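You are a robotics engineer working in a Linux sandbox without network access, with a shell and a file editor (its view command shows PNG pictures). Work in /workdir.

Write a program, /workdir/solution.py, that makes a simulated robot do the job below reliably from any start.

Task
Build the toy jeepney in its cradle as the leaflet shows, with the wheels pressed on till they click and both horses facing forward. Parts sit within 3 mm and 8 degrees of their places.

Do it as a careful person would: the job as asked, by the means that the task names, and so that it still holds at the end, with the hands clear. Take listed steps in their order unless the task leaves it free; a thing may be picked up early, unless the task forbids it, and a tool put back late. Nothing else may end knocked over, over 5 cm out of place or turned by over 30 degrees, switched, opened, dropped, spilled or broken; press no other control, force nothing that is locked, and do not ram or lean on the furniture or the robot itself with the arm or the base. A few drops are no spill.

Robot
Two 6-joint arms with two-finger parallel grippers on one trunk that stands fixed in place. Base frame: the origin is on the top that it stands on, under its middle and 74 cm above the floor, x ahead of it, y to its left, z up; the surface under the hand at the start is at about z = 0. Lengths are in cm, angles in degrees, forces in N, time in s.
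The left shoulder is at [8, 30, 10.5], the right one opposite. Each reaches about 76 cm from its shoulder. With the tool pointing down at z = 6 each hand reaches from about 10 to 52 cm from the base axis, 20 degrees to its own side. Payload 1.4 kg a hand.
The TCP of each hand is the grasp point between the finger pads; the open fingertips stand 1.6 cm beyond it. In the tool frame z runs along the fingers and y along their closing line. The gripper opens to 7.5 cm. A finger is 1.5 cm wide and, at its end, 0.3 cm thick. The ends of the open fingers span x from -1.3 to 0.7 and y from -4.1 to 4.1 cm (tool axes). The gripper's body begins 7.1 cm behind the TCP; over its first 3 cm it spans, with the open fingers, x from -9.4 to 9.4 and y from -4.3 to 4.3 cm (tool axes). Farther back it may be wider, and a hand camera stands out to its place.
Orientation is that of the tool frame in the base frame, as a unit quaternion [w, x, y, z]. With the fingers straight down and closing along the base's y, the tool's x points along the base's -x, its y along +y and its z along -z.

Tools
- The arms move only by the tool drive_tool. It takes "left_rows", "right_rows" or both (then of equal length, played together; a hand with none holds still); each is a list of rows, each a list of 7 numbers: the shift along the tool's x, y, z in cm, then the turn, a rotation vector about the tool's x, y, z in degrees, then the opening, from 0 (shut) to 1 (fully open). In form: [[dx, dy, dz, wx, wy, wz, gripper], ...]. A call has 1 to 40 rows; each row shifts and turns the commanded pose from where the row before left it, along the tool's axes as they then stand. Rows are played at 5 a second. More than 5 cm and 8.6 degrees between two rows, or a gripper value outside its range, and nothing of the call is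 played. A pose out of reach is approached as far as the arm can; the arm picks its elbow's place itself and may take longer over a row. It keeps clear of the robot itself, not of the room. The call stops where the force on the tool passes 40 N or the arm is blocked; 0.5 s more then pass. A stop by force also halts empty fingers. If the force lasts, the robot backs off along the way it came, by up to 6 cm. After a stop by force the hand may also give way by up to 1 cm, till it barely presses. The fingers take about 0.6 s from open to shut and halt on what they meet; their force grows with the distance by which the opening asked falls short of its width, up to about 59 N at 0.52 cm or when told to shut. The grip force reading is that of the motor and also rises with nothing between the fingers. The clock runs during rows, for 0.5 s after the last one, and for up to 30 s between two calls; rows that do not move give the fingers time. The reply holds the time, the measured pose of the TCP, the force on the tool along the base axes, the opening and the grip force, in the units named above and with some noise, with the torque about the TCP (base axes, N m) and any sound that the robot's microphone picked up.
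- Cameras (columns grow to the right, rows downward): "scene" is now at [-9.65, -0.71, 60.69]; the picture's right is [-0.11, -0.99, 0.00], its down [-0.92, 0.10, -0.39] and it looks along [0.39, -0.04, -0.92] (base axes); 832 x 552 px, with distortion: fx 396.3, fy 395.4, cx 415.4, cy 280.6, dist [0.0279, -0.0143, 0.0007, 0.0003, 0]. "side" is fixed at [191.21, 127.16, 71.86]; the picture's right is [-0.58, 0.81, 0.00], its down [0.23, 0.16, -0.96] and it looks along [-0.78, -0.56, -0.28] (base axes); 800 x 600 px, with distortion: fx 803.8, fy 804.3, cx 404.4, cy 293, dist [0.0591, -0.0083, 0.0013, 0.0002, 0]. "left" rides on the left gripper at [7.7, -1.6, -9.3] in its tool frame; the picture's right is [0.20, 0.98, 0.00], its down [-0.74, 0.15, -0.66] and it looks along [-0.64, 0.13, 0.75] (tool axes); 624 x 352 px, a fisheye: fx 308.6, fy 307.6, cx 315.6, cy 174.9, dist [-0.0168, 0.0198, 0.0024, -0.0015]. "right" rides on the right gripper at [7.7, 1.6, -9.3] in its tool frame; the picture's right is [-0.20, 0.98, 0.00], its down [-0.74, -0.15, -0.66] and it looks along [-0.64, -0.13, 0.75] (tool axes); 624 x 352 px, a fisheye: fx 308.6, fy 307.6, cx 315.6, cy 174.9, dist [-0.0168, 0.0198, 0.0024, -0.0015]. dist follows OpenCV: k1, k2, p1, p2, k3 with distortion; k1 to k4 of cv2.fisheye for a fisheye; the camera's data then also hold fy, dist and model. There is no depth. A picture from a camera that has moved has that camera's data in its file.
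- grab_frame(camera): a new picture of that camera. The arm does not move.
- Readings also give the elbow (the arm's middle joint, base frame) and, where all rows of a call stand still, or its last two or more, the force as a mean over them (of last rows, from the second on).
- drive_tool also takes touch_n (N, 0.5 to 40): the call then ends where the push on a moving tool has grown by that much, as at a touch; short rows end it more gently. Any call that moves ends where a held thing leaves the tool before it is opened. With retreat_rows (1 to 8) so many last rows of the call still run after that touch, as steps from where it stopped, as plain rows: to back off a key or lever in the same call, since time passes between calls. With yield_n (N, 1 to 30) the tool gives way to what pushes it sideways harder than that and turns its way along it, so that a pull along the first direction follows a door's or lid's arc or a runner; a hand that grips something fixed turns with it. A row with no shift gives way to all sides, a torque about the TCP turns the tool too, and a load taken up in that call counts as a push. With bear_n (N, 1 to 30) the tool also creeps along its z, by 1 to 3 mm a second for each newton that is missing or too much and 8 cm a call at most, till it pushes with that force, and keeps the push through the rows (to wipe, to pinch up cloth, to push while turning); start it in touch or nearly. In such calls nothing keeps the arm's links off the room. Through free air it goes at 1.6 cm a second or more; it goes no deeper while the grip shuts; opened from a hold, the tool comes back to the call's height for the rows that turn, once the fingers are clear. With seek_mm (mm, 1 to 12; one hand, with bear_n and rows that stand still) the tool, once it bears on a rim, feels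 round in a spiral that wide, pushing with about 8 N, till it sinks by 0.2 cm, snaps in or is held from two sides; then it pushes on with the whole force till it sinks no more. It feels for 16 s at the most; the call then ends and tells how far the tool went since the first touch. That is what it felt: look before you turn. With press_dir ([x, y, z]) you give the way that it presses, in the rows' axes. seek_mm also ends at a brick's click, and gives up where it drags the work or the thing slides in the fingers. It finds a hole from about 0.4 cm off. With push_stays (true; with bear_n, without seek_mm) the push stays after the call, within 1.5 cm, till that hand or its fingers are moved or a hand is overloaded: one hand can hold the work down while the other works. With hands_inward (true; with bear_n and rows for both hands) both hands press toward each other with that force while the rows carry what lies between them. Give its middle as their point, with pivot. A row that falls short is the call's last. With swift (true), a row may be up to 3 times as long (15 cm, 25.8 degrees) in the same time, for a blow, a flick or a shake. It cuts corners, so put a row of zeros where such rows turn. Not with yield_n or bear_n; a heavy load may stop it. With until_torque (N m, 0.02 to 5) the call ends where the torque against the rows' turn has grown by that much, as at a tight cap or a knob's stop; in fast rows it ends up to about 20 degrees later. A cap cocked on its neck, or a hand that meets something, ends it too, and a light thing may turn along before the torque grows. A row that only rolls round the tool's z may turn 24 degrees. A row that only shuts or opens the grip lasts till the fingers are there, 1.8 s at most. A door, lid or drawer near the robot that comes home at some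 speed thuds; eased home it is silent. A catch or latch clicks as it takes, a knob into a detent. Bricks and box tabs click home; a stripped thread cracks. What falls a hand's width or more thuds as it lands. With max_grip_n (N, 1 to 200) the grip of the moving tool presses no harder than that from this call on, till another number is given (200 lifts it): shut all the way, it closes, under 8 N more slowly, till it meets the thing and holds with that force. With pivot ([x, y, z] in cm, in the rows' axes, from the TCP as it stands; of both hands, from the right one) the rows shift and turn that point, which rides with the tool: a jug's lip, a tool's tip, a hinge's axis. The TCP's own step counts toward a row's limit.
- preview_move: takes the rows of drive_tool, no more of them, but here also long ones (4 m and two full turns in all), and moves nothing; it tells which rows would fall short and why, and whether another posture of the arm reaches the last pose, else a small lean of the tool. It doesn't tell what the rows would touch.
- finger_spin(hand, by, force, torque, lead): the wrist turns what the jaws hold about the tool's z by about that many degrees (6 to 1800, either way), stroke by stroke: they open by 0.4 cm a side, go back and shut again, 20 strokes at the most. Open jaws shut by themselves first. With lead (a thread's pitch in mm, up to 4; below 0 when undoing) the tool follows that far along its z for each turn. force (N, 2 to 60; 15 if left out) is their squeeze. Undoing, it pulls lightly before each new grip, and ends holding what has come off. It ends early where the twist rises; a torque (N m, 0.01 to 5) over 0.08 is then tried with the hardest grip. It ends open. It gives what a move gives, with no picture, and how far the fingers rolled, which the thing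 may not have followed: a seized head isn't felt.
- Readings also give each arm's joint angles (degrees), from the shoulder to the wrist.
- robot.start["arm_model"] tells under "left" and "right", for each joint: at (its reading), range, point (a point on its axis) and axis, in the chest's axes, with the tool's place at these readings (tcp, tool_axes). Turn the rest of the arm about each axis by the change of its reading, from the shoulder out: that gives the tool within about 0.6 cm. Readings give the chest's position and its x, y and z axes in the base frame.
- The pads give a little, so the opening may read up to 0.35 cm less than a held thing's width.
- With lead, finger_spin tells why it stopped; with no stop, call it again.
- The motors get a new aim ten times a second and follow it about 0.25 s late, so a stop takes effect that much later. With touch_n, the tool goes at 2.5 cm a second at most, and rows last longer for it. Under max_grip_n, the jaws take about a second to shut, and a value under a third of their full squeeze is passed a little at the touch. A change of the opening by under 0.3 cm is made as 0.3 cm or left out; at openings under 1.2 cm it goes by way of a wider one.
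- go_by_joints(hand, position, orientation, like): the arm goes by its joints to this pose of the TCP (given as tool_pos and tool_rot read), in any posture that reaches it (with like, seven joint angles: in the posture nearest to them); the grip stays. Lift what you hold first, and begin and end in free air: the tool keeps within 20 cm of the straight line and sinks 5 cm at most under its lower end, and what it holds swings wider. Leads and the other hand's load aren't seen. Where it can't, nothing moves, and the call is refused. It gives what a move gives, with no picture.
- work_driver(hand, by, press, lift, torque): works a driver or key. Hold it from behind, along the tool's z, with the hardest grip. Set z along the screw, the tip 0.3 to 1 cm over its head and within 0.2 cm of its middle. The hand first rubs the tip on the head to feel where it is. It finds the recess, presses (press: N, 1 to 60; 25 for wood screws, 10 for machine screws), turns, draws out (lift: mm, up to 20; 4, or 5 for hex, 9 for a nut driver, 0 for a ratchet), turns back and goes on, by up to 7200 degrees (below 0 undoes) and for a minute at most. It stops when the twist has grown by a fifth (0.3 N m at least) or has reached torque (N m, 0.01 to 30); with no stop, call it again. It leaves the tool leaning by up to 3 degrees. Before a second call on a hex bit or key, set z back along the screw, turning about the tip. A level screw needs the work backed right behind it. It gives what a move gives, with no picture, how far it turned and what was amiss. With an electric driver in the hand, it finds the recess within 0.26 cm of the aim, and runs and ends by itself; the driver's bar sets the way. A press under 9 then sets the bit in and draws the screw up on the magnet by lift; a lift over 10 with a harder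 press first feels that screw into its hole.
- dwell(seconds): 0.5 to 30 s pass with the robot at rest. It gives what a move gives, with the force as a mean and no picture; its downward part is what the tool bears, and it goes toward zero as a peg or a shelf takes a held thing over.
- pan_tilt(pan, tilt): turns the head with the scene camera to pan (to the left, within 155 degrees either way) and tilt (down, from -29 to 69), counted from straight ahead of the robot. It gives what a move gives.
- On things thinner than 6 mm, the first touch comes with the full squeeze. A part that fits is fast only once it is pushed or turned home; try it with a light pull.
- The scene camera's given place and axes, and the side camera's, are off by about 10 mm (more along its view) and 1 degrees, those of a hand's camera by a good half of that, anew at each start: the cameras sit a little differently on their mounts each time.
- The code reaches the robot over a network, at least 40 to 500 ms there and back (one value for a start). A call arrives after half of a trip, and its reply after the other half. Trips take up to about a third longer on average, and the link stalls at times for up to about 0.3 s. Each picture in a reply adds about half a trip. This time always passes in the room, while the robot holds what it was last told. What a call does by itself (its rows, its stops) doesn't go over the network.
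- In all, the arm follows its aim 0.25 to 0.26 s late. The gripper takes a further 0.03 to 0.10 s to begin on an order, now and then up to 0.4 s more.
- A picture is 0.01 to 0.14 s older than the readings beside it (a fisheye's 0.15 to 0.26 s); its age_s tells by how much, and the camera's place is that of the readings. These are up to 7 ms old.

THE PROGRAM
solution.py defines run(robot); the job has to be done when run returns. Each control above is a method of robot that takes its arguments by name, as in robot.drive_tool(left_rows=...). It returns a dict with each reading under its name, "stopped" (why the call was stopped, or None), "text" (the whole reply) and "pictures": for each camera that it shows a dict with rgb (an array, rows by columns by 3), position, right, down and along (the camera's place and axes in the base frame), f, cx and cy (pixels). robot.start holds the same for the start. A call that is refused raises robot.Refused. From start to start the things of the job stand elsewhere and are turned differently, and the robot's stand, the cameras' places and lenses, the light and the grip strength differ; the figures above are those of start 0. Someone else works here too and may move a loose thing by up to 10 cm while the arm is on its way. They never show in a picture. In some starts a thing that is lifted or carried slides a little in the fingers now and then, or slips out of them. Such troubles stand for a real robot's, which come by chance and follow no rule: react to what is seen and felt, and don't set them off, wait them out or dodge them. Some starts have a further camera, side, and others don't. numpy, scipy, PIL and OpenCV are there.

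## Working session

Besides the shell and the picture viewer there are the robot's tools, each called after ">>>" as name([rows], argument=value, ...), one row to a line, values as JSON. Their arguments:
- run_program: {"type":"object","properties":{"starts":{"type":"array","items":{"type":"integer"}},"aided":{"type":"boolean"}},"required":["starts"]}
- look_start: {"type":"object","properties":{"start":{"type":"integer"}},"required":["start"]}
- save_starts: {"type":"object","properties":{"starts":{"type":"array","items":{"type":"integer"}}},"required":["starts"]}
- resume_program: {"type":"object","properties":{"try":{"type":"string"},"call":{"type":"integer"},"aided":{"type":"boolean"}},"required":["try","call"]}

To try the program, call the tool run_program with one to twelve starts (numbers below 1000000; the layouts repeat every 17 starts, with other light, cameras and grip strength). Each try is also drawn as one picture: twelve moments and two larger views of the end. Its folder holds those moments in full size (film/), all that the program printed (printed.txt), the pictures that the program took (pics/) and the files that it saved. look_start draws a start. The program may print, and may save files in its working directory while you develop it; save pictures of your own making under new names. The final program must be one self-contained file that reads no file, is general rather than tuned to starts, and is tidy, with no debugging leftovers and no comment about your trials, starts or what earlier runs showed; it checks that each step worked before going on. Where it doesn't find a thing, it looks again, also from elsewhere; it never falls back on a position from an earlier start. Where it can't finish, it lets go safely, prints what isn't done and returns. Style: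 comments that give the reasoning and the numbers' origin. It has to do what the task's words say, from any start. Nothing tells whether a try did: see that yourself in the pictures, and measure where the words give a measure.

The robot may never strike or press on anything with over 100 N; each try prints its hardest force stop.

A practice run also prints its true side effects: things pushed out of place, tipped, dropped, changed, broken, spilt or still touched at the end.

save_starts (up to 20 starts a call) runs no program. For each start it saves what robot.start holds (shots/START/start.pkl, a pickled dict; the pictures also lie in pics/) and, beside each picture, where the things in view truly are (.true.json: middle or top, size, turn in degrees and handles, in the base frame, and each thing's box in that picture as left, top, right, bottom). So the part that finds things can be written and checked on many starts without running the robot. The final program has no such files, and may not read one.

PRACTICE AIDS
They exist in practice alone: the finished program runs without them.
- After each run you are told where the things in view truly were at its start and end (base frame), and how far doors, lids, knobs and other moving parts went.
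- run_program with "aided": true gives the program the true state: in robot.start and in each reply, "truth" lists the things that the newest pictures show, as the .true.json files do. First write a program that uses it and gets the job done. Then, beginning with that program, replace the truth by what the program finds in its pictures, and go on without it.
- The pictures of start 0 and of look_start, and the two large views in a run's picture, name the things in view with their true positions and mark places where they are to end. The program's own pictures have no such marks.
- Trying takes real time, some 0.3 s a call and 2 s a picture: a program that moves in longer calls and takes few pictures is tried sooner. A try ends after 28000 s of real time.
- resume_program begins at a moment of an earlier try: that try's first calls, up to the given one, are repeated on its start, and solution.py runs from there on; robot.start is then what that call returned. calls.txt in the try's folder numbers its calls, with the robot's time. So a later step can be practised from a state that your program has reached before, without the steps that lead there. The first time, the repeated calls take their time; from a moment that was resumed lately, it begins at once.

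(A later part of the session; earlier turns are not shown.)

```bash
cd /workdir; cat src/e_belief.py src/f_world.py
```

```text
# ----------------------------------------------------------------------------------------------
# Belief. One Kalman filter holds the arms' errors and the poses of all things. So every picture
# also calibrates the arm, and the doubt about "this part, seen from that slot" is always known.
# ----------------------------------------------------------------------------------------------
def spread(cm, degrees):
    return np.r_[np.broadcast_to(cm, 3), np.broadcast_to(degrees, 3) * DEG]


class Belief:
    SIZE = 200

    def __init__(self):
        self.cov, self.members, self.used = np.zeros((self.SIZE, self.SIZE)), [], 0

    def enrol(self, member, count):
        self.members.append(member)
        self.used += count
        return slice(self.used - count, self.used)

    def rewrite(self, slot, rows, noise):
        """The errors in `slot` become `rows` times the present errors, plus fresh noise."""
        self.cov[slot] = rows @ self.cov
        self.cov[:, slot] = self.cov @ rows.T
        self.cov[slot, slot] += noise

    def between(self, a, b):
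        """The pose of b in the frame of a, and how it depends on the errors."""
        (A, by_a), (B, by_b) = a.locate(), b.locate()
        T = inv(A) @ B
        return T, by_b - adjoint(inv(T)) @ by_a

    def doubt(self, rows):
        return rows @ self.cov @ rows.T

    def learn(self, rows, cov, step, info):
        """Takes in a fit that began with covariance `cov`, made `step` and brought `info`."""
        gain = self.cov @ rows.T
        change = gain @ np.linalg.solve(cov, step)
        self.cov -= gain @ np.linalg.solve(np.eye(len(step)) + info @ cov, info) @ gain.T
        self.cov = (self.cov + self.cov.T) / 2
        for member in self.members:
            member.nudge(change[member.slot])


class Thing:
    """A body whose pose is reckoned in its holder's frame: table (None), hand or other thing."""

    def __init__(self, belief, kind):
        self.belief, self.kind, self.shape = belief, kind, SHAPES.get(kind)
        self.slot = belief.enrol(self, 6)
        self.holder, self.local, self.last_place = None, None, None

    @property
    def known(self):
        return self.local is not None and (not isinstance(self.holder, Thing) or self.holder.known)

    @property
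    def pose(self):
        return self.local if self.holder is None else self.holder.pose @ self.local

    def locate(self):
        T, rows = (np.eye(4), np.zeros((6, Belief.SIZE))) if self.holder is None else self.holder.locate()
        rows = adjoint(inv(self.local)) @ rows
        rows[:, self.slot] += np.eye(6)
        return T @ self.local, rows

    def nudge(self, step):
        if self.local is not None:
            self.local = self.local @ twist(step)

    def noise(self, sigma):
        """The covariance, in its own axes, for these deviations along its holder's axes.
        A thing in a hand turns about the pads."""
        turn = adjoint(inv(self.local) @ shift(PAD if isinstance(self.holder, Hand) else self.local[:3, 3]))
        return turn @ np.diag(sigma ** 2) @ turn.T

    def put(self, holder, local, sigma):
        """Forgets what was known and starts afresh."""
        self.holder, self.local = holder, local
        self.belief.rewrite(self.slot, np.zeros((6, Belief.SIZE)), self.noise(sigma))

    def hand_to(self, holder, sigma):
        """Changes the holder; the thing stays where it is, within `sigma`."""
        self.local, rows = self.locate() if holder is None else self.belief.between(holder, self)
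        self.holder = holder
        self.belief.rewrite(self.slot, rows, self.noise(sigma))

    def gripped_by(self, hand, grip, sigma):
        """The pads centre the thing and turn it into line with them; the rest of its pose stays."""
        kept, (T, rows) = np.array([1, 0, 1, 0, 1, 0]), self.belief.between(hand, self)
        off = untwist(shift(-PAD) @ T @ grip @ shift(PAD))
        self.holder, self.local = hand, shift(PAD) @ twist(kept * off) @ shift(-PAD) @ inv(grip)
        rows = adjoint(inv(self.local) @ shift(PAD)) @ np.diag(kept) @ adjoint(shift(-PAD) @ T) @ rows
        self.belief.rewrite(self.slot, rows, self.noise(sigma))

    def lose(self):
        """It is no longer where it was; a search will begin there."""
        self.last_place, self.holder, self.local = self.pose[:3, 3], None, None

    def loosen(self, sigma):
        self.belief.cov[self.slot, self.slot] += self.noise(sigma)


class Hand:
    """Where the fingers truly are, given the joint readings. The errors are those of the joints'
    zeros, their sag under gravity, the arm's foot, and a rest that changes with the posture."""
    DRIFT = spread(0.08, 0.2)
    MASSES = np.array([1.3, 1.0, 0.7, 0.8]) * 0.098     # upper arm, forearm, wrist, hand; N m per cm

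    def __init__(self, belief, model):
        self.belief, self.links = belief, Linkage(model)
        self.slot = belief.enrol(self, 24)
        self.errors, self.q, self.width = np.zeros(24), None, None
        zero, sag = np.full(6, 2.0 * DEG), np.array([0, 0.1, 0.15, 0.6, 0.6, 0.6]) * DEG
        belief.cov[self.slot, self.slot] = np.diag(np.r_[zero, sag, spread(0.2, 0.3), self.DRIFT] ** 2)

    def nudge(self, step):
        self.errors += step

    def stand_at(self, q, width):
        if self.q is not None and q is not self.q:
            kept = 0.98 * np.exp(-np.linalg.norm(q - self.q) / 0.5)
            drift = slice(self.slot.stop - 6, self.slot.stop)
            self.errors[18:] *= kept
            self.belief.rewrite(drift, kept * np.eye(Belief.SIZE)[drift], np.diag(self.DRIFT ** 2) * (1 - kept ** 2))
        self.q, self.width = q, width

    def torques(self, q):
        T, joints, _ = self.links.forward(q + 1e-4 * np.eye(7, 6, -1))
        heights = np.c_[(joints[:, :2, 2] + joints[:, 1:3, 2]) / 2, joints[:, 3, 2], (T @ [1, 0, -9, 1])[:, 2]]
        return (heights[0] - heights[1:]) @ self.MASSES * 1e4

    def bias(self, q):
        return self.errors[:6] + self.errors[6:12] * self.torques(q)

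    def pose_at(self, q):
        return twist(self.errors[12:18]) @ self.links.forward(q + self.bias(q))[0][0] @ twist(self.errors[18:])

    def postures(self, T):
        """Joint readings and their room for many true tool poses; good to a few millimetres."""
        return self.links.inverse(inv(twist(self.errors[12:18])) @ T, self.bias(self.q))

    def posture(self, T):
        """The same for one pose, but exact."""
        q, T = self.q, inv(twist(self.errors[12:18])) @ T @ inv(twist(self.errors[18:]))
        for _ in range(3):
            (q,), (room,) = self.links.inverse(T, self.bias(q))
        return q, room

    @property
    def pose(self):
        return self.pose_at(self.q)

    @property
    def shape(self):
        return hand_shape(round(self.width, 2))

    def locate(self):
        T, by_joint = self.pose, self.links.jacobian(self.q + self.bias(self.q))
        rows = np.zeros((6, Belief.SIZE))
        rows[:, self.slot] = np.c_[by_joint, by_joint * self.torques(self.q), adjoint(inv(T)), np.eye(6)]
        return T, rows


# ----------------------------------------------------------------------------------------------
# The world: which things there are, finding them in pictures, and following them.
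# ----------------------------------------------------------------------------------------------
Shot = collections.namedtuple("Shot", "hand q width view")

KEY_COLOUR = {"leaflet": PAPER, "chassis": BLACK, "left board": WOOD, "right board": WOOD, "roof": BLUE,
              "bonnet": RED, "bench": GREEN, "sign": YELLOW, "wheel": BLACK, "panel": YELLOW, "windscreen": RED,
              "horse": CHROME}
LOOK_ALIKE_TURNED = ("bench", "sign", "panel", "windscreen")     # by half a turn about z
STAY_LEVEL = ("chassis", "left board", "right board")
ON_TABLE = spread((2, 2, 0.03), (0.2, 0.2, 12))
MODEL_ERROR = np.diag(spread(0.015, 0.1) ** 2)      # what no number of pictures averages out
SIZE_ERROR = 0.04       # cm; blur swells or shrinks an outline, which passes for a change of distance
NUDGED = [spread((0.25, 0.25, 0.1), (1, 1, 2)), spread((1, 1, 0.3), (3, 3, 10))]
SLID = [spread((0.3, 0.02, 0.3), (0.5, 6, 0.5)), spread((0.8, 0.05, 0.8), (2, 20, 2))]
GOOD_SCORE = 0.35
# Small plain boxes fit on scraps of other things, so they have to fit better to count as found.
SCORE_TO_FIND = collections.defaultdict(lambda: 0.42, sign=0.62, bench=0.5)


def quaternion_pose(reading, name):
    return pose(Rotation.from_quat(np.roll(reading[name + "_tool_rot"], -1)).as_matrix(), reading[name + "_tool_pos"])


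class World:
    def __init__(self, start):
        self.belief, self.things, self.hands = Belief(), [], {}
        for name in ("left", "right"):
            hand = self.hands[name] = Hand(self.belief, start["arm_model"][name])
            picture = start["pictures"][name]
            axes = Rotation.from_matrix(np.c_[picture["right"], picture["down"], picture["along"]]).as_matrix()
            hand.name, hand.lens = name, Lens(picture)
            hand.camera = Thing(self.belief, "camera")
            hand.camera.put(hand, inv(quaternion_pose(start, name)) @ pose(axes, picture["position"]), spread(0.5, 0.6))
        self.fixtures = [(POLE, np.eye(4))] + [(FOOT, shift(hand.links.foot)) for hand in self.hands.values()]

    def add(self, kind):
        self.things.append(Thing(self.belief, kind))
        return self.things[-1]

    def bodies(self, without=()):
        return self.fixtures + [(t.shape, t.pose) for t in self.things if t.known and t not in without]

    def on_table(self, places, margin):
        """The table surely spans the outline round all that stands on it."""
        corners = np.vstack([apply(T, shape.skin) for shape, T in self.bodies()])
        outline = cv2.convexHull(corners[corners[:, 2] < 1.5, :2].astype(np.float32))
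        return np.array([cv2.pointPolygonTest(outline, (float(x), float(y)), True) > margin for x, y, _ in places])

    def scene(self, hand, without=()):
        """All that the hand's camera may see, in its frame."""
        to_camera, mount = inv(hand.camera.pose), inv(hand.camera.local)
        own = [(SLIDES, mount)] + [(hand.shape, mount)] * (hand not in without)
        return own + [(shape, to_camera @ T) for shape, T in self.bodies(without)]

    def match(self, shot, thing, more_doubt=0):
        shot.hand.stand_at(shot.q, shot.width)
        T, rows = self.belief.between(shot.hand.camera, thing)
        cov = self.belief.doubt(rows) + MODEL_ERROR + more_doubt
        sight = (thing.shape.centre - inv(T)[:3, 3]) * SIZE_ERROR / thing.shape.radius
        cov[:3, :3] += np.outer(sight, sight)
        match = Match(shot.view, [(thing.shape, T)] + self.scene(shot.hand, [thing]), cov)
        match.rows, match.cov = rows, cov
        return match

    def track(self, shot, thing):
        """Corrects the belief by this picture. True if the thing is where it should be, False if
        it is not, None if the picture can't tell."""
        match = self.match(shot, thing)
        found = match.score > GOOD_SCORE and match.surprise < 6
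        trace("track", self, shot, thing, match, found)
        if found:
            self.belief.learn(match.rows, match.cov, match.step, match.info)
        return found if match.length else None

    def follow(self, shot, thing):
        """Tracks a thing that may have been nudged, or may have slid in the fingers."""
        match = self.match(shot, thing)
        if match.length and (match.score < 0.55 or match.surprise > 4):
            sigmas = SLID if isinstance(thing.holder, Hand) else NUDGED
            if thing.kind in STAY_LEVEL:
                sigmas = [sigma * (1, 1, 0, 0, 0, 1) for sigma in sigmas]
            score, k = max((self.match(shot, thing, thing.noise(sigma)).score, k) for k, sigma in enumerate(sigmas))
            if score > max(0.45, match.score + 0.1 * (match.surprise < 4)) - 0.02:
                thing.loosen(sigmas[k])
        return self.track(shot, thing)

    def track_in(self, shots, thing):
        """Tracks a thing through several pictures, the clearest first; counts those that show it."""
        def clearness(shot):
            shot.hand.stand_at(shot.q, shot.width)
            scene = [(thing.shape, inv(shot.hand.camera.pose) @ thing.pose)] + self.scene(shot.hand, [thing])
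            return Edges(shot.view, scene, 3, most=60).length
        return sum(bool(self.track(shot, thing)) for shot in sorted(shots, key=clearness, reverse=True)[:4])

    def blobs(self, shot, thing):
        """Patches of the thing's colour that nothing known accounts for: (merit, place on the table)."""
        hand, view, stride = shot.hand, shot.view, 2
        hand.stand_at(shot.q, shot.width)
        camera, classes = hand.camera.pose, view.classes[0][::stride, ::stride]
        colour = KEY_COLOUR[thing.kind]
        mask = classes[..., TABLE] < 100 if colour == CHROME else classes[..., colour] > 150
        if colour == YELLOW:
            mask &= classes[..., YELLOW] > classes[..., WOOD]
        pixels = np.c_[columns, rows] * stride
        rays = view.rays(pixels)
        down = -(rays @ camera[2, :3])
        distance = (camera[2, 3] - thing.shape.centre[2]) / np.maximum(down, 1e-3)
        places = apply(camera, rays * distance[:, None])
        keep = np.flatnonzero(view.shows(pixels) & (np.linalg.norm(places[:, :2] - (25, 20), axis=1) < 85))
        expected = cast(self.scene(hand, [thing]), rays[keep])[2]
        keep = keep[(expected == TABLE) | ((expected == WOOD) & (colour not in (WOOD, CHROME)))]
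        mask = np.zeros(mask.shape, np.uint8)
        mask[rows[keep], columns[keep]] = 1
        labels = cv2.connectedComponents(cv2.dilate(mask, np.ones((3, 3))))[1][rows[keep], columns[keep]]
        sides = np.sort(thing.shape.hi.max(0) - thing.shape.lo.min(0))
        for label in np.flatnonzero(np.bincount(labels) > 5):
            i = keep[labels == label]
            share = (distance[i] ** 2).sum() * (stride / view.focal[0]) ** 2 / (sides[1] * sides[2])
            if 0.08 < share < 2.5:
                yield np.sqrt(len(i)) * min(share, 0.8, 0.8 / share), np.median(places[i, :2], axis=0)

    def fit_at(self, shot, thing, shape, place, rests):
        """The best match for a thing that lies near `place` in one of these ways, turned anyhow."""
        shot.hand.stand_at(shot.q, shot.width)
        others, rng, tries = self.scene(shot.hand, [thing]), np.random.default_rng(0), []
        (camera, by_camera), loose = shot.hand.camera.locate(), max(0.8, shape.radius / 5)
        for rest in rests:
            half_turn = thing.kind in LOOK_ALIKE_TURNED and rest[2, 2] > 0.9
            for yaw in np.arange(0, 180 if half_turn else 360, 30) * DEG:
                T = flat(*place, yaw) @ rest
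                own = adjoint(pose(T[:3, :3].T))
                cov = own @ np.diag(spread((loose, loose, 0.1), (1, 1, 12)) ** 2) @ own.T
                cov += self.belief.doubt(adjoint(inv(T) @ camera) @ by_camera)
                step, merit, _ = rough_step(shot.view, [(shape, inv(camera) @ T)] + others, cov, rng)
                tries.append((merit, inv(camera) @ T @ twist(step), cov, rest))
        matches = []
        for _, T, cov, rest in sorted(tries, key=lambda t: -t[0])[:4]:
            match = Match(shot.view, [(shape, T)] + others, cov / 3)
            T = camera @ match.pose @ inv(rest)
            eye, middle = camera[:3, 3], camera[:3] @ match.pose @ [*shape.centre, 1]
            middle = eye + (middle - eye) * (eye[2] - apply(rest, shape.centre)[2]) / (eye[2] - middle[2])
            match.shot, match.lying = shot, flat(*middle[:2], yaw_of(T)) @ rest
            matches.append(match)
        return max(matches, key=lambda match: match.evidence)

    def find(self, thing, shots, rests, shape=None, where=None):
        """Searches the pictures for a thing that lies on the table, at places that `where` allows.
        Gives the score of the find, or 0."""
        thing.holder, thing.local = None, None
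        blobs = [(merit, k, place) for k, shot in enumerate(shots) for merit, place in self.blobs(shot, thing)
                 if where is None or where(place)]
        matches = []
        for _, k, place in sorted(blobs, key=lambda blob: -blob[0])[:8]:
            matches.append(self.fit_at(shots[k], thing, shape or thing.shape, place, rests))
            trace("fit", self, shots[k], thing, matches[-1], place)
            if sum(match.score > 0.5 for match in matches) > 1:
                break
        matches = [match for match in matches if match.score > SCORE_TO_FIND[thing.kind] and match.evidence > 1]
        best = max(matches, key=lambda match: match.evidence, default=None)
        if best is None:
            return 0
        thing.put(None, best.lying, ON_TABLE)
        best.shot.hand.stand_at(best.shot.q, best.shot.width)
        T, rows = self.belief.between(best.shot.hand.camera, thing)
        cov, info = self.belief.doubt(rows) + MODEL_ERROR, best.info / 4
        step = np.linalg.solve(np.linalg.inv(cov) + info, info @ untwist(inv(T) @ best.pose))
        self.belief.learn(rows, cov, step, info)
        return best.score
```

```bash
cd /workdir; cat src/g_plan.py src/h_arm.py src/i_grips.py
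```

```text
# ----------------------------------------------------------------------------------------------
# Room to move. The arm is a set of balls, and paths are sought among postures that keep clear.
# ----------------------------------------------------------------------------------------------
FAR = 4.0                           # clearances beyond this are of no interest
# The leaflet stands at the table's back edge; the wall rises there.
WALL_BEHIND = Shape([box(11, 60, -150, 150, 0, 100, ANY)])


@functools.lru_cache(maxsize=64)
def hand_balls(width, camera_side):
    """Rows of (x, y, z, radius) in the tool frame. The farther from the tips, the more to spare."""
    balls = []
    for z in (1.45, 1.05, 0.6, 0.1, -0.5, -1.2, -2.0, -3.0, -4.1, -5.4):
        back, inner, outer = (np.interp(-z, (-1.6, 6.0), v) for v in ((-0.8, -9.8), (0, 0.2), (0.29, 2.4)))
        r = (outer - inner) / 2
        balls += [(x, s * (width / 2 + inner + r), z, r + 0.04 * (1.45 - z)) for s in SIDES
                  for x in np.linspace(back + 1.8 * r, 0.54 - r, 3 if z > -2.5 else 4)]
    slides = max(4.3, width / 2 + 2.6) - 1.2
    balls += [(x, y, -7.2, 1.7) for x in (-8.6, -5.9, -3.2, -0.5) for y in np.linspace(-slides, slides, 4)]
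    balls += [(x, y, -8.6, 1.8) for x in (-8.1, -0.5) for y in (-3.1, 0, 3.1)]
    balls += [(-4.4, 0, z, 3.6) for z in (-11, -14, -17, -20)]
    balls += [(x, camera_side * (x + 1.5) / 5.8, -12.1 + 0.23 * x, 1.0) for x in (0.5, 2.3, 4.1, 5.9)]
    return np.array(balls + [(8.4, camera_side * 1.7, -10.2, 1.7)])


def arm_balls(hand, q, width, load=None):
    """Centres (postures x balls x 3) and radii of the whole arm; `load` is points in the tool frame."""
    T, joints, swing_axis = hand.links.forward(q + hand.bias(hand.q))
    balls = hand_balls(round(width, 1), np.sign(hand.camera.local[1, 3]))
    if load is not None:
        balls = np.vstack([balls, np.c_[load, np.zeros(len(load))]])
    centres = [balls[:, :3] @ T[:, :3, :3].transpose(0, 2, 1) + T[:, None, :3, 3],
               joints[:, 3:] + np.array([4, 7.5])[:, None] * swing_axis[:, None]]
    for link, shares in enumerate([(0.6, 0.8, 1), (0.2, 0.4, 0.6, 0.8, 1)]):
        centres.append(joints[:, link, None] + np.array(shares)[:, None] * np.diff(joints, axis=1)[:, link, None])
    return apply(twist(hand.errors[12:18]), np.concatenate(centres, 1)), np.r_[balls[:, 3], 3.8, 3.8, [5.0] * 8]


def gaps(P, radii, bodies):
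    """How far balls stay from the bodies."""
    gap = np.full(len(P), FAR)
    lo, hi = P.min(0) - FAR - radii.max(), P.max(0) + FAR + radii.max()
    for shape, T in bodies:
        centre = apply(T, shape.centre)
        if (centre + shape.radius < lo).any() or (centre - shape.radius > hi).any():
            continue
        local = apply(inv(T), P)
        outside = np.abs(local - shape.centre) - (shape.hi.max(0) - shape.centre)
        near = np.flatnonzero(np.maximum(np.maximum(outside[:, 0], outside[:, 1]), outside[:, 2]) - radii < gap)
        for part in np.array_split(near, len(near) // 4000 + 1):
            gap[part] = np.minimum(gap[part], shape.distance(local[part]) - radii[part])
    return gap


class Space:
    """Where one arm may go at this opening, with the thing that it holds, among the other things."""

    def __init__(self, world, hand, width, without=(), other_parked=False):
        held = [thing for thing in world.things if thing.known and thing.holder is hand and thing not in without]
        self.hand, self.width = hand, width
        self.load = apply(held[0].local, held[0].shape.skin) if held else None
        self.bodies = world.bodies([*without, *held])
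        self.bodies += [(WALL_BEHIND, t.pose) for t in world.things if t.known and t.kind == "leaflet"]
        other = next(h for h in world.hands.values() if h is not hand)
        centres, radii = arm_balls(other, (other.parking if other_parked else other.q)[None], OPEN)
        self.other = cKDTree(centres[0, radii > 0.9])

    def clearance(self, q):
        centres, radii = arm_balls(self.hand, np.atleast_2d(q), self.width, self.load)
        gap = gaps(centres.reshape(-1, 3), np.tile(radii, len(centres)), self.bodies).reshape(len(centres), -1)
        big = radii > 0.9
        to_other = self.other.query(centres[:, big], distance_upper_bound=15)[0] - radii[big] - 5
        return np.c_[gap, to_other, centres[..., 2] - radii].min(1)

    def exits(self, q):
        """Postures through which to leave q: raised, drawn back along the fingers, or folded up."""
        T = self.hand.pose_at(q)
        inward = unit((self.hand.links.foot - T[:3, 3]) * (1, 1, 0))
        poses = [shift(up * UP + back * inward) @ T for up in (2.5, 6, 11) for back in (0, up / 2)]
        poses += [T @ shift(0, 0, -back) for back in (4, 9)]
        raised, room = self.hand.postures(np.array(poses))
        folded = [np.r_[q[0], np.array(arm) * DEG, 0, q[5]] for arm in ((0, 85, 78), (-20, 90, 80), (-37, 104, 82))]
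        return [*raised[room > 0.02], *folded]

    def route(self, start, goal, margin=1.2):
        """Postures close together from start to goal, and their clearances; None if there is no way.
        Near either end, the margin shrinks to what that end has."""
        ends = np.array([start, goal])
        at_ends, places = self.clearance(ends), self.hand.links.forward(ends)[0][:, :3, 3]

        @functools.lru_cache(maxsize=None)
        def leg(i, j):
            q = np.linspace(nodes[i], nodes[j], int(cost[i, j] / 1.5) + 2)
            away = np.linalg.norm(self.hand.links.forward(q)[0][:, None, :3, 3] - places, axis=2)
            need = np.minimum(margin, (at_ends - 0.1 + 0.2 * away).min(1))
            if self.hand.links.room(q).min() < min(0, self.hand.links.room(ends).min()) - 0.01:
                return None
            if (self.clearance(q[::4]) < need[::4]).any():
                return None
            clear = self.clearance(q)
            return (q, clear) if (clear >= need).all() else None

        nodes = np.array([start, goal, *self.exits(start), *self.exits(goal)])
        for extra in (0, 60):
            rng = np.random.default_rng(0)
            more = nodes[rng.integers(len(nodes), size=extra)] + rng.normal(0, 0.35, (extra, 6))
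            nodes = np.vstack([nodes, more[self.hand.links.room(more) > 0.03]])
            nodes = np.vstack([ends, nodes[2:][self.clearance(nodes[2:]) > min(margin, at_ends.min())]])
            leg.cache_clear()
            cost = np.linalg.norm((nodes[:, None] - nodes) * (45, 45, 35, 25, 20, 15), axis=2) + 2
            while True:
                total, before = dijkstra(cost, indices=1, return_predecessors=True)
                if np.isinf(total[0]):
                    break
                i, legs = 0, []
                while i != 1 and leg(i, before[i]):
                    legs.append(leg(i, before[i]))
                    i = before[i]
                if i == 1:
                    return [np.concatenate(part) for part in zip(*legs)]
                cost[i, before[i]] = cost[before[i], i] = np.inf
        return None


# ----------------------------------------------------------------------------------------------
# Driving an arm.
# ----------------------------------------------------------------------------------------------
class Setback(Exception):
    """A step did not work out; the caller looks again and makes a new plan."""


def between_poses(A, B, cm, degrees):
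    """Poses from A (left out) to B in a straight line, in steps no greater than these."""
    step = untwist(inv(A) @ B)
    count = int(max(np.linalg.norm(step[:3]) / cm, np.linalg.norm(step[3:]) / (degrees * DEG))) + 1
    return [A @ twist(step * (k + 1) / count) for k in range(count)]


class Arm:
    """Rows move the commanded pose, which is not read back: it is reckoned here."""
    GIVE = np.array([0.2, 0.2, 0.2, 3.0, 3.0, 3.0]) * DEG / 100     # how the joints yield, per N cm

    def __init__(self, robot, world, hand):
        self.robot, self.world, self.hand, self.name = robot, world, hand, hand.name
        self.clicks = 0
        self.read(robot.start)
        self.command, self.opening, self.held_width = self.reading, OPEN, 0

    def read(self, reply):
        self.reply, self.reading = reply, quaternion_pose(reply, self.name)
        self.q, self.width = self.hand.links.inverse(self.reading)[0][0], reply[self.name + "_width"]
        self.clicks += "heard: snap" in reply["text"]
        self.to_present()

    def to_present(self):
        self.hand.stand_at(self.q, self.width)

    @property
    def load(self):
        return next((thing for thing in self.world.things if thing.known and thing.holder is self.hand), None)

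    def play(self, poses, **options):
        """One row for each pose (of the readings), and a row at rest. Tells why it stopped, if so."""
        path = [self.command]
        for T in [*poses, None]:
            path += between_poses(path[-1], path[-1] if T is None else T, 4.95, 8.5)
        steps = [untwist(inv(A) @ B) for A, B in zip(path, path[1:])]
        rows = [[*map(float, np.r_[step[:3], step[3:] / DEG]), float(self.opening / OPEN)] for step in steps]
        for k in range(0, len(rows), 40):
            self.read(self.robot.drive_tool(**{self.name + "_rows": rows[k:k + 40]}, **options))
            stopped = self.reply["stopped"]
            self.command = self.reading if stopped else path[min(k + 40, len(rows))]
            trace("play", self, rows[k:k + 40], options)
            if self.load and self.width < self.held_width / 2:
                self.load.lose()
                raise Setback("a part slipped out of the fingers")
            if stopped:
                return stopped
        return None

    def open_to(self, width):
        self.opening = min(width, OPEN)
        self.play([self.command])

    def line_to(self, T, pace, start=None):
        """Commands that lead straight to a true pose at `pace` cm a row. They keep the present
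        lead over the reading, which makes up for the joints' sag."""
        q, room = self.hand.posture(T)
        if room < -2 * DEG:
            raise Setback("out of reach")
        goal = self.hand.links.forward(q)[0][0] @ inv(self.reading) @ self.command
        return between_poses(self.command if start is None else start, goal, pace, 4 * pace)

    def glide(self, T, pace=1.0):
        return self.play(self.line_to(T, pace))

    def let_go(self, width):
        """Opens and draws back along the fingers. A row that only opens lasts till they are open."""
        self.opening = min(width, OPEN)
        self.play([self.command, *self.line_to(self.hand.pose @ shift(0, 0, -STAND_OFF), 0.8)])

    def miss(self, T):
        """How far (cm) the fingers are from a true pose; a turn counts at 5 cm of lever."""
        step = untwist(inv(self.hand.pose) @ T)
        return np.linalg.norm(step[:3]) + 5 * np.linalg.norm(step[3:])

    def settle(self, T, within=0.08):
        """Friction leaves the arm up to 2 mm short; a second or third go makes that up."""
        for _ in range(3):
            if self.miss(T) > within and self.glide(T):
                raise Setback("the arm was stopped")

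    def leading(self, command, force, step=np.zeros(6)):
        """The command, changed so that the pads push harder by `force` (N, base axes) and the tool
        makes a small `step`. The wrist yields by some 10 degrees under 25 N: it has to lead by that."""
        links, force = self.hand.links, self.reading[:3, :3].T @ force
        by_joint = links.jacobian(self.q)
        lead = np.linalg.solve(by_joint, step) + self.GIVE * (by_joint.T @ np.r_[force, np.cross(PAD, force)])
        return links.forward(links.inverse(command)[0][0] + lead)[0][0]

    def lean(self, newtons, way, unloaded):
        """Pushes with this force along `way`, and brings the tool back to the line and the attitude
        of the reading `unloaded`. One call gets most of the way there."""
        gone = (apply(self.reading, PAD) - apply(unloaded, PAD)) @ way
        more = (newtons + way @ self.reply[self.name + "_ft_force"]) * way
        goal = self.leading(self.command, more, untwist(inv(self.reading) @ shift(gone * way) @ unloaded))
        return self.play(between_poses(self.command, goal, 0.7, 2.5))

    def relax(self):
        """Takes the command's lead back, so that the tool no longer pushes."""
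        self.play(between_poses(self.command, self.reading, 1.6, 5))

    def travel(self, goal, opening=None):
        """Goes to a posture by a free way, the slower the nearer it passes things."""
        widest = max(self.width, opening or 0)
        found = Space(self.world, self.hand, widest).route(self.q, goal)
        if found is None:
            raise Setback("no free way")
        q, clear = found
        T = self.hand.links.forward(q)[0]
        lengths = np.linalg.norm(np.diff(T[:, :3, 3], axis=0), axis=1)
        angles = Rotation.from_matrix(T[:-1, :3, :3].transpose(0, 2, 1) @ T[1:, :3, :3]).magnitude()
        pace = np.clip(0.3 + 0.2 * np.minimum(clear[:-1], clear[1:]), 0.3, 1)
        rows = np.r_[0, np.cumsum(np.maximum(lengths / 4.6, angles / (7.8 * DEG)) / pace + 1e-6)]
        marks = np.linspace(0, rows[-1], int(rows[-1]) + 2)[1:]
        self.opening = self.opening if opening is None else min(opening, OPEN)
        if self.play(self.hand.links.forward(np.stack([np.interp(marks, rows, joint) for joint in q.T], 1))[0]):
            raise Setback("the arm was stopped")
        if np.linalg.norm(untwist(inv(self.reading) @ self.command) / spread(1.5, 3)) > 1:
            self.command = self.reading     # in free air the lead is small; so the reckoning was off

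    def shoot(self):
        reply = self.robot.grab_frame(camera=self.name)
        self.clicks += "heard: snap" in reply["text"]
        return Shot(self.hand, self.q, self.width, View(reply["pictures"][self.name]))


# ----------------------------------------------------------------------------------------------
# Grips. A grip is the tool's pose in a part's frame. Grips that differ only by a turn under
# which the part looks the same form a family: any member may take it and any other set it down.
# ----------------------------------------------------------------------------------------------
def off_centre(spot, axis, by, cost):
    """Spots to either side, for a part that lies flat: the tips then stay above the table."""
    return [(np.add(spot, side * by * np.eye(3)[axis]), cost) for side in SIDES]


# Per kind: closing axis, width there, and pairs of (where the pads go, extra cost).
FACES = {
    "wheel": [(0, 4.36, [((0, 0.15, 0), 0), *off_centre((0, 0, 0), 1, 0.5, 1.0)])],
    "bench": [(1, 1.5, [((0, 0, 1.65), 0), ((-2.2, 0, 1.65), 0.5), ((-4.2, 0, 1.65), 1.5), ((-3.5, 0, 0.9), 2)]),
              (2, 2.12, off_centre((-3.5, 0, 1.06), 1, 0.3, 2))],
    "bonnet": [(1, 5.46, [((0, 0, 2.2), 0), ((-2, 0, 2.3), 0.7), ((2, 0, 2.3), 0.7)])],
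    "roof": [(1, 3.86, [((1.3, 0, 2.15), 0), ((-1.2, 0, 2.15), 0.3)])],
    "panel": [(1, 0.66, [((x, 0, 5.0), (x / 5) ** 2) for x in (0, -3.6, 3.6, -6.6, 6.6)]),
              (2, 6.17, off_centre((-4.5, 0, 3.08), 1, 0.55, 3) + off_centre((4.5, 0, 3.08), 1, 0.55, 3))],
    "windscreen": [(0, 0.66, [((0, y, 5.0), abs(y) / 4) for y in (0, -2.3, 2.3)]),
                   (1, 6.06, [((0, 0, 4.6), 0.8), *off_centre((0, 0, 3.2), 0, 0.55, 3)])],
    "sign": [(0, 0.66, [((0, 0, 1.7), 0)]), (1, 5.12, [((0, 0, 1.7), 0.8), *off_centre((0, 0, 1.6), 0, 0.55, 3)])],
    "horse": [(1, 0.58, [((-0.05, 0, 1.95), 0), ((-0.9, 0, 2.6), 1.0)]),
              (0, 3.05, [((-0.14, 0, 1.9), 4)]), (0, 2.47, off_centre((0.18, 0, 1.8), 1, 0.5, 4))],
}
STAND_OFF = 4.5     # cm along the fingers from which a grip is begun, and to which the hand leaves
SPARE_TO_TAKE, SPARE_TO_LEAVE = 1.2, 0.7    # cm that the fingers open beyond the part's width
LIFT = 1.5 * UP     # frees a part from any slot or peg, with 0.7 cm to spare

# A place for a part: its pose in a holder's frame (None: the table), and the shift that frees it.
Seat = collections.namedtuple("Seat", "holder local way_out")


def seat_pose(seat):
    return seat.local if seat.holder is None else seat.holder.pose @ seat.local


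def way_out_of(seat):
    return seat.way_out if seat.holder is None else seat.holder.pose[:3, :3] @ seat.way_out


def same_looking_turns(kind):
    if kind == "wheel":
        return np.array([pose(rot([0, a, 0])) for a in np.arange(0, 360, 15) * DEG])
    return np.array([np.eye(4)] + [flat(0, 0, np.pi)] * (kind in ("bench", "sign")))


@functools.lru_cache(maxsize=None)
def grips_on(kind):
    """Rows of (pose, width, extra cost), for every tilt at which the hand keeps clear of the part."""
    rows = []
    for (axis, width, spots), sign in itertools.product(FACES[kind], SIDES):
        closing, fingers = sign * np.eye(3)[axis], np.eye(3)[axis - 1]
        balls = hand_balls(round(min(width + 0.6, OPEN), 1), 0)
        for (spot, cost), tilt in itertools.product(spots, np.arange(0, 360, 10) * DEG):
            T = pose(np.c_[np.cross(closing, fingers), closing, fingers] @ rot([0, tilt, 0]), spot) @ shift(-PAD)
            if (SHAPES[kind].distance(apply(T, balls[:, :3])) > balls[:, 3] - 0.05).all():
                rows.append((T, width, cost))
    return rows


class Grips:
    """All grips on a part, family after family; if it is in a hand, that grip comes first."""

    def __init__(self, part):
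        rows = [(inv(part.local), part.holder.width, 0)] if isinstance(part.holder, Hand) else []
        poses, widths, costs = map(np.array, zip(*rows, *grips_on(part.kind)))
        turns = same_looking_turns(part.kind)
        self.size, self.pose = len(turns), (turns @ poses[:, None]).reshape(-1, 4, 4)
        self.width, self.cost = np.repeat(widths, self.size), np.repeat(costs, self.size)

    def best_in_family(self, costs):
        """For each grip (last axis), the least cost among the members of its family."""
        return np.repeat(costs.reshape(*costs.shape[:-1], -1, self.size).min(-1), self.size, axis=-1)


def about_pad(degrees):
    return shift(PAD) @ pose(rot(np.array(degrees) * DEG)) @ shift(-PAD)


def pose_costs(space, X, openings, way_out):
    """The cost (inf: impossible) of working at tool poses X: the hand has to come and go along its
    fingers at that opening, and to make the shift `way_out`. Upright and roomy is cheap."""
    cost, openings = np.full(len(X), np.inf), np.minimum(np.broadcast_to(openings, len(X)), OPEN)
    hand, possible = space.hand, X[:, 2, 2] < -0.3
    for space.width in np.unique(openings[possible]):
        i = np.flatnonzero(possible & (openings == space.width))
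        clear, room = np.full(len(X), FAR), np.full(len(X), np.inf)
        for back, out in ((0, 0), (STAND_OFF, 0), (STAND_OFF / 2, 0), (0, 1)):
            q, to_limits = hand.postures(shift(out * way_out) @ X[i] @ shift(0, 0, -back))
            room[i] = np.minimum(room[i], to_limits)
            i, q = i[to_limits > 1.5 * DEG], q[to_limits > 1.5 * DEG]
            if len(i):
                clear[i] = np.minimum(clear[i], space.clearance(q))
            i = i[clear[i] > 0]
        cost[i] = 2 * (np.arccos(np.clip(-X[i, 2, 2], -1, 1)) ** 2 + ramp(room[i], 12 * DEG, 0) ** 2 +
                       ramp(clear[i], 0.6, 0) ** 2)
    return cost
```

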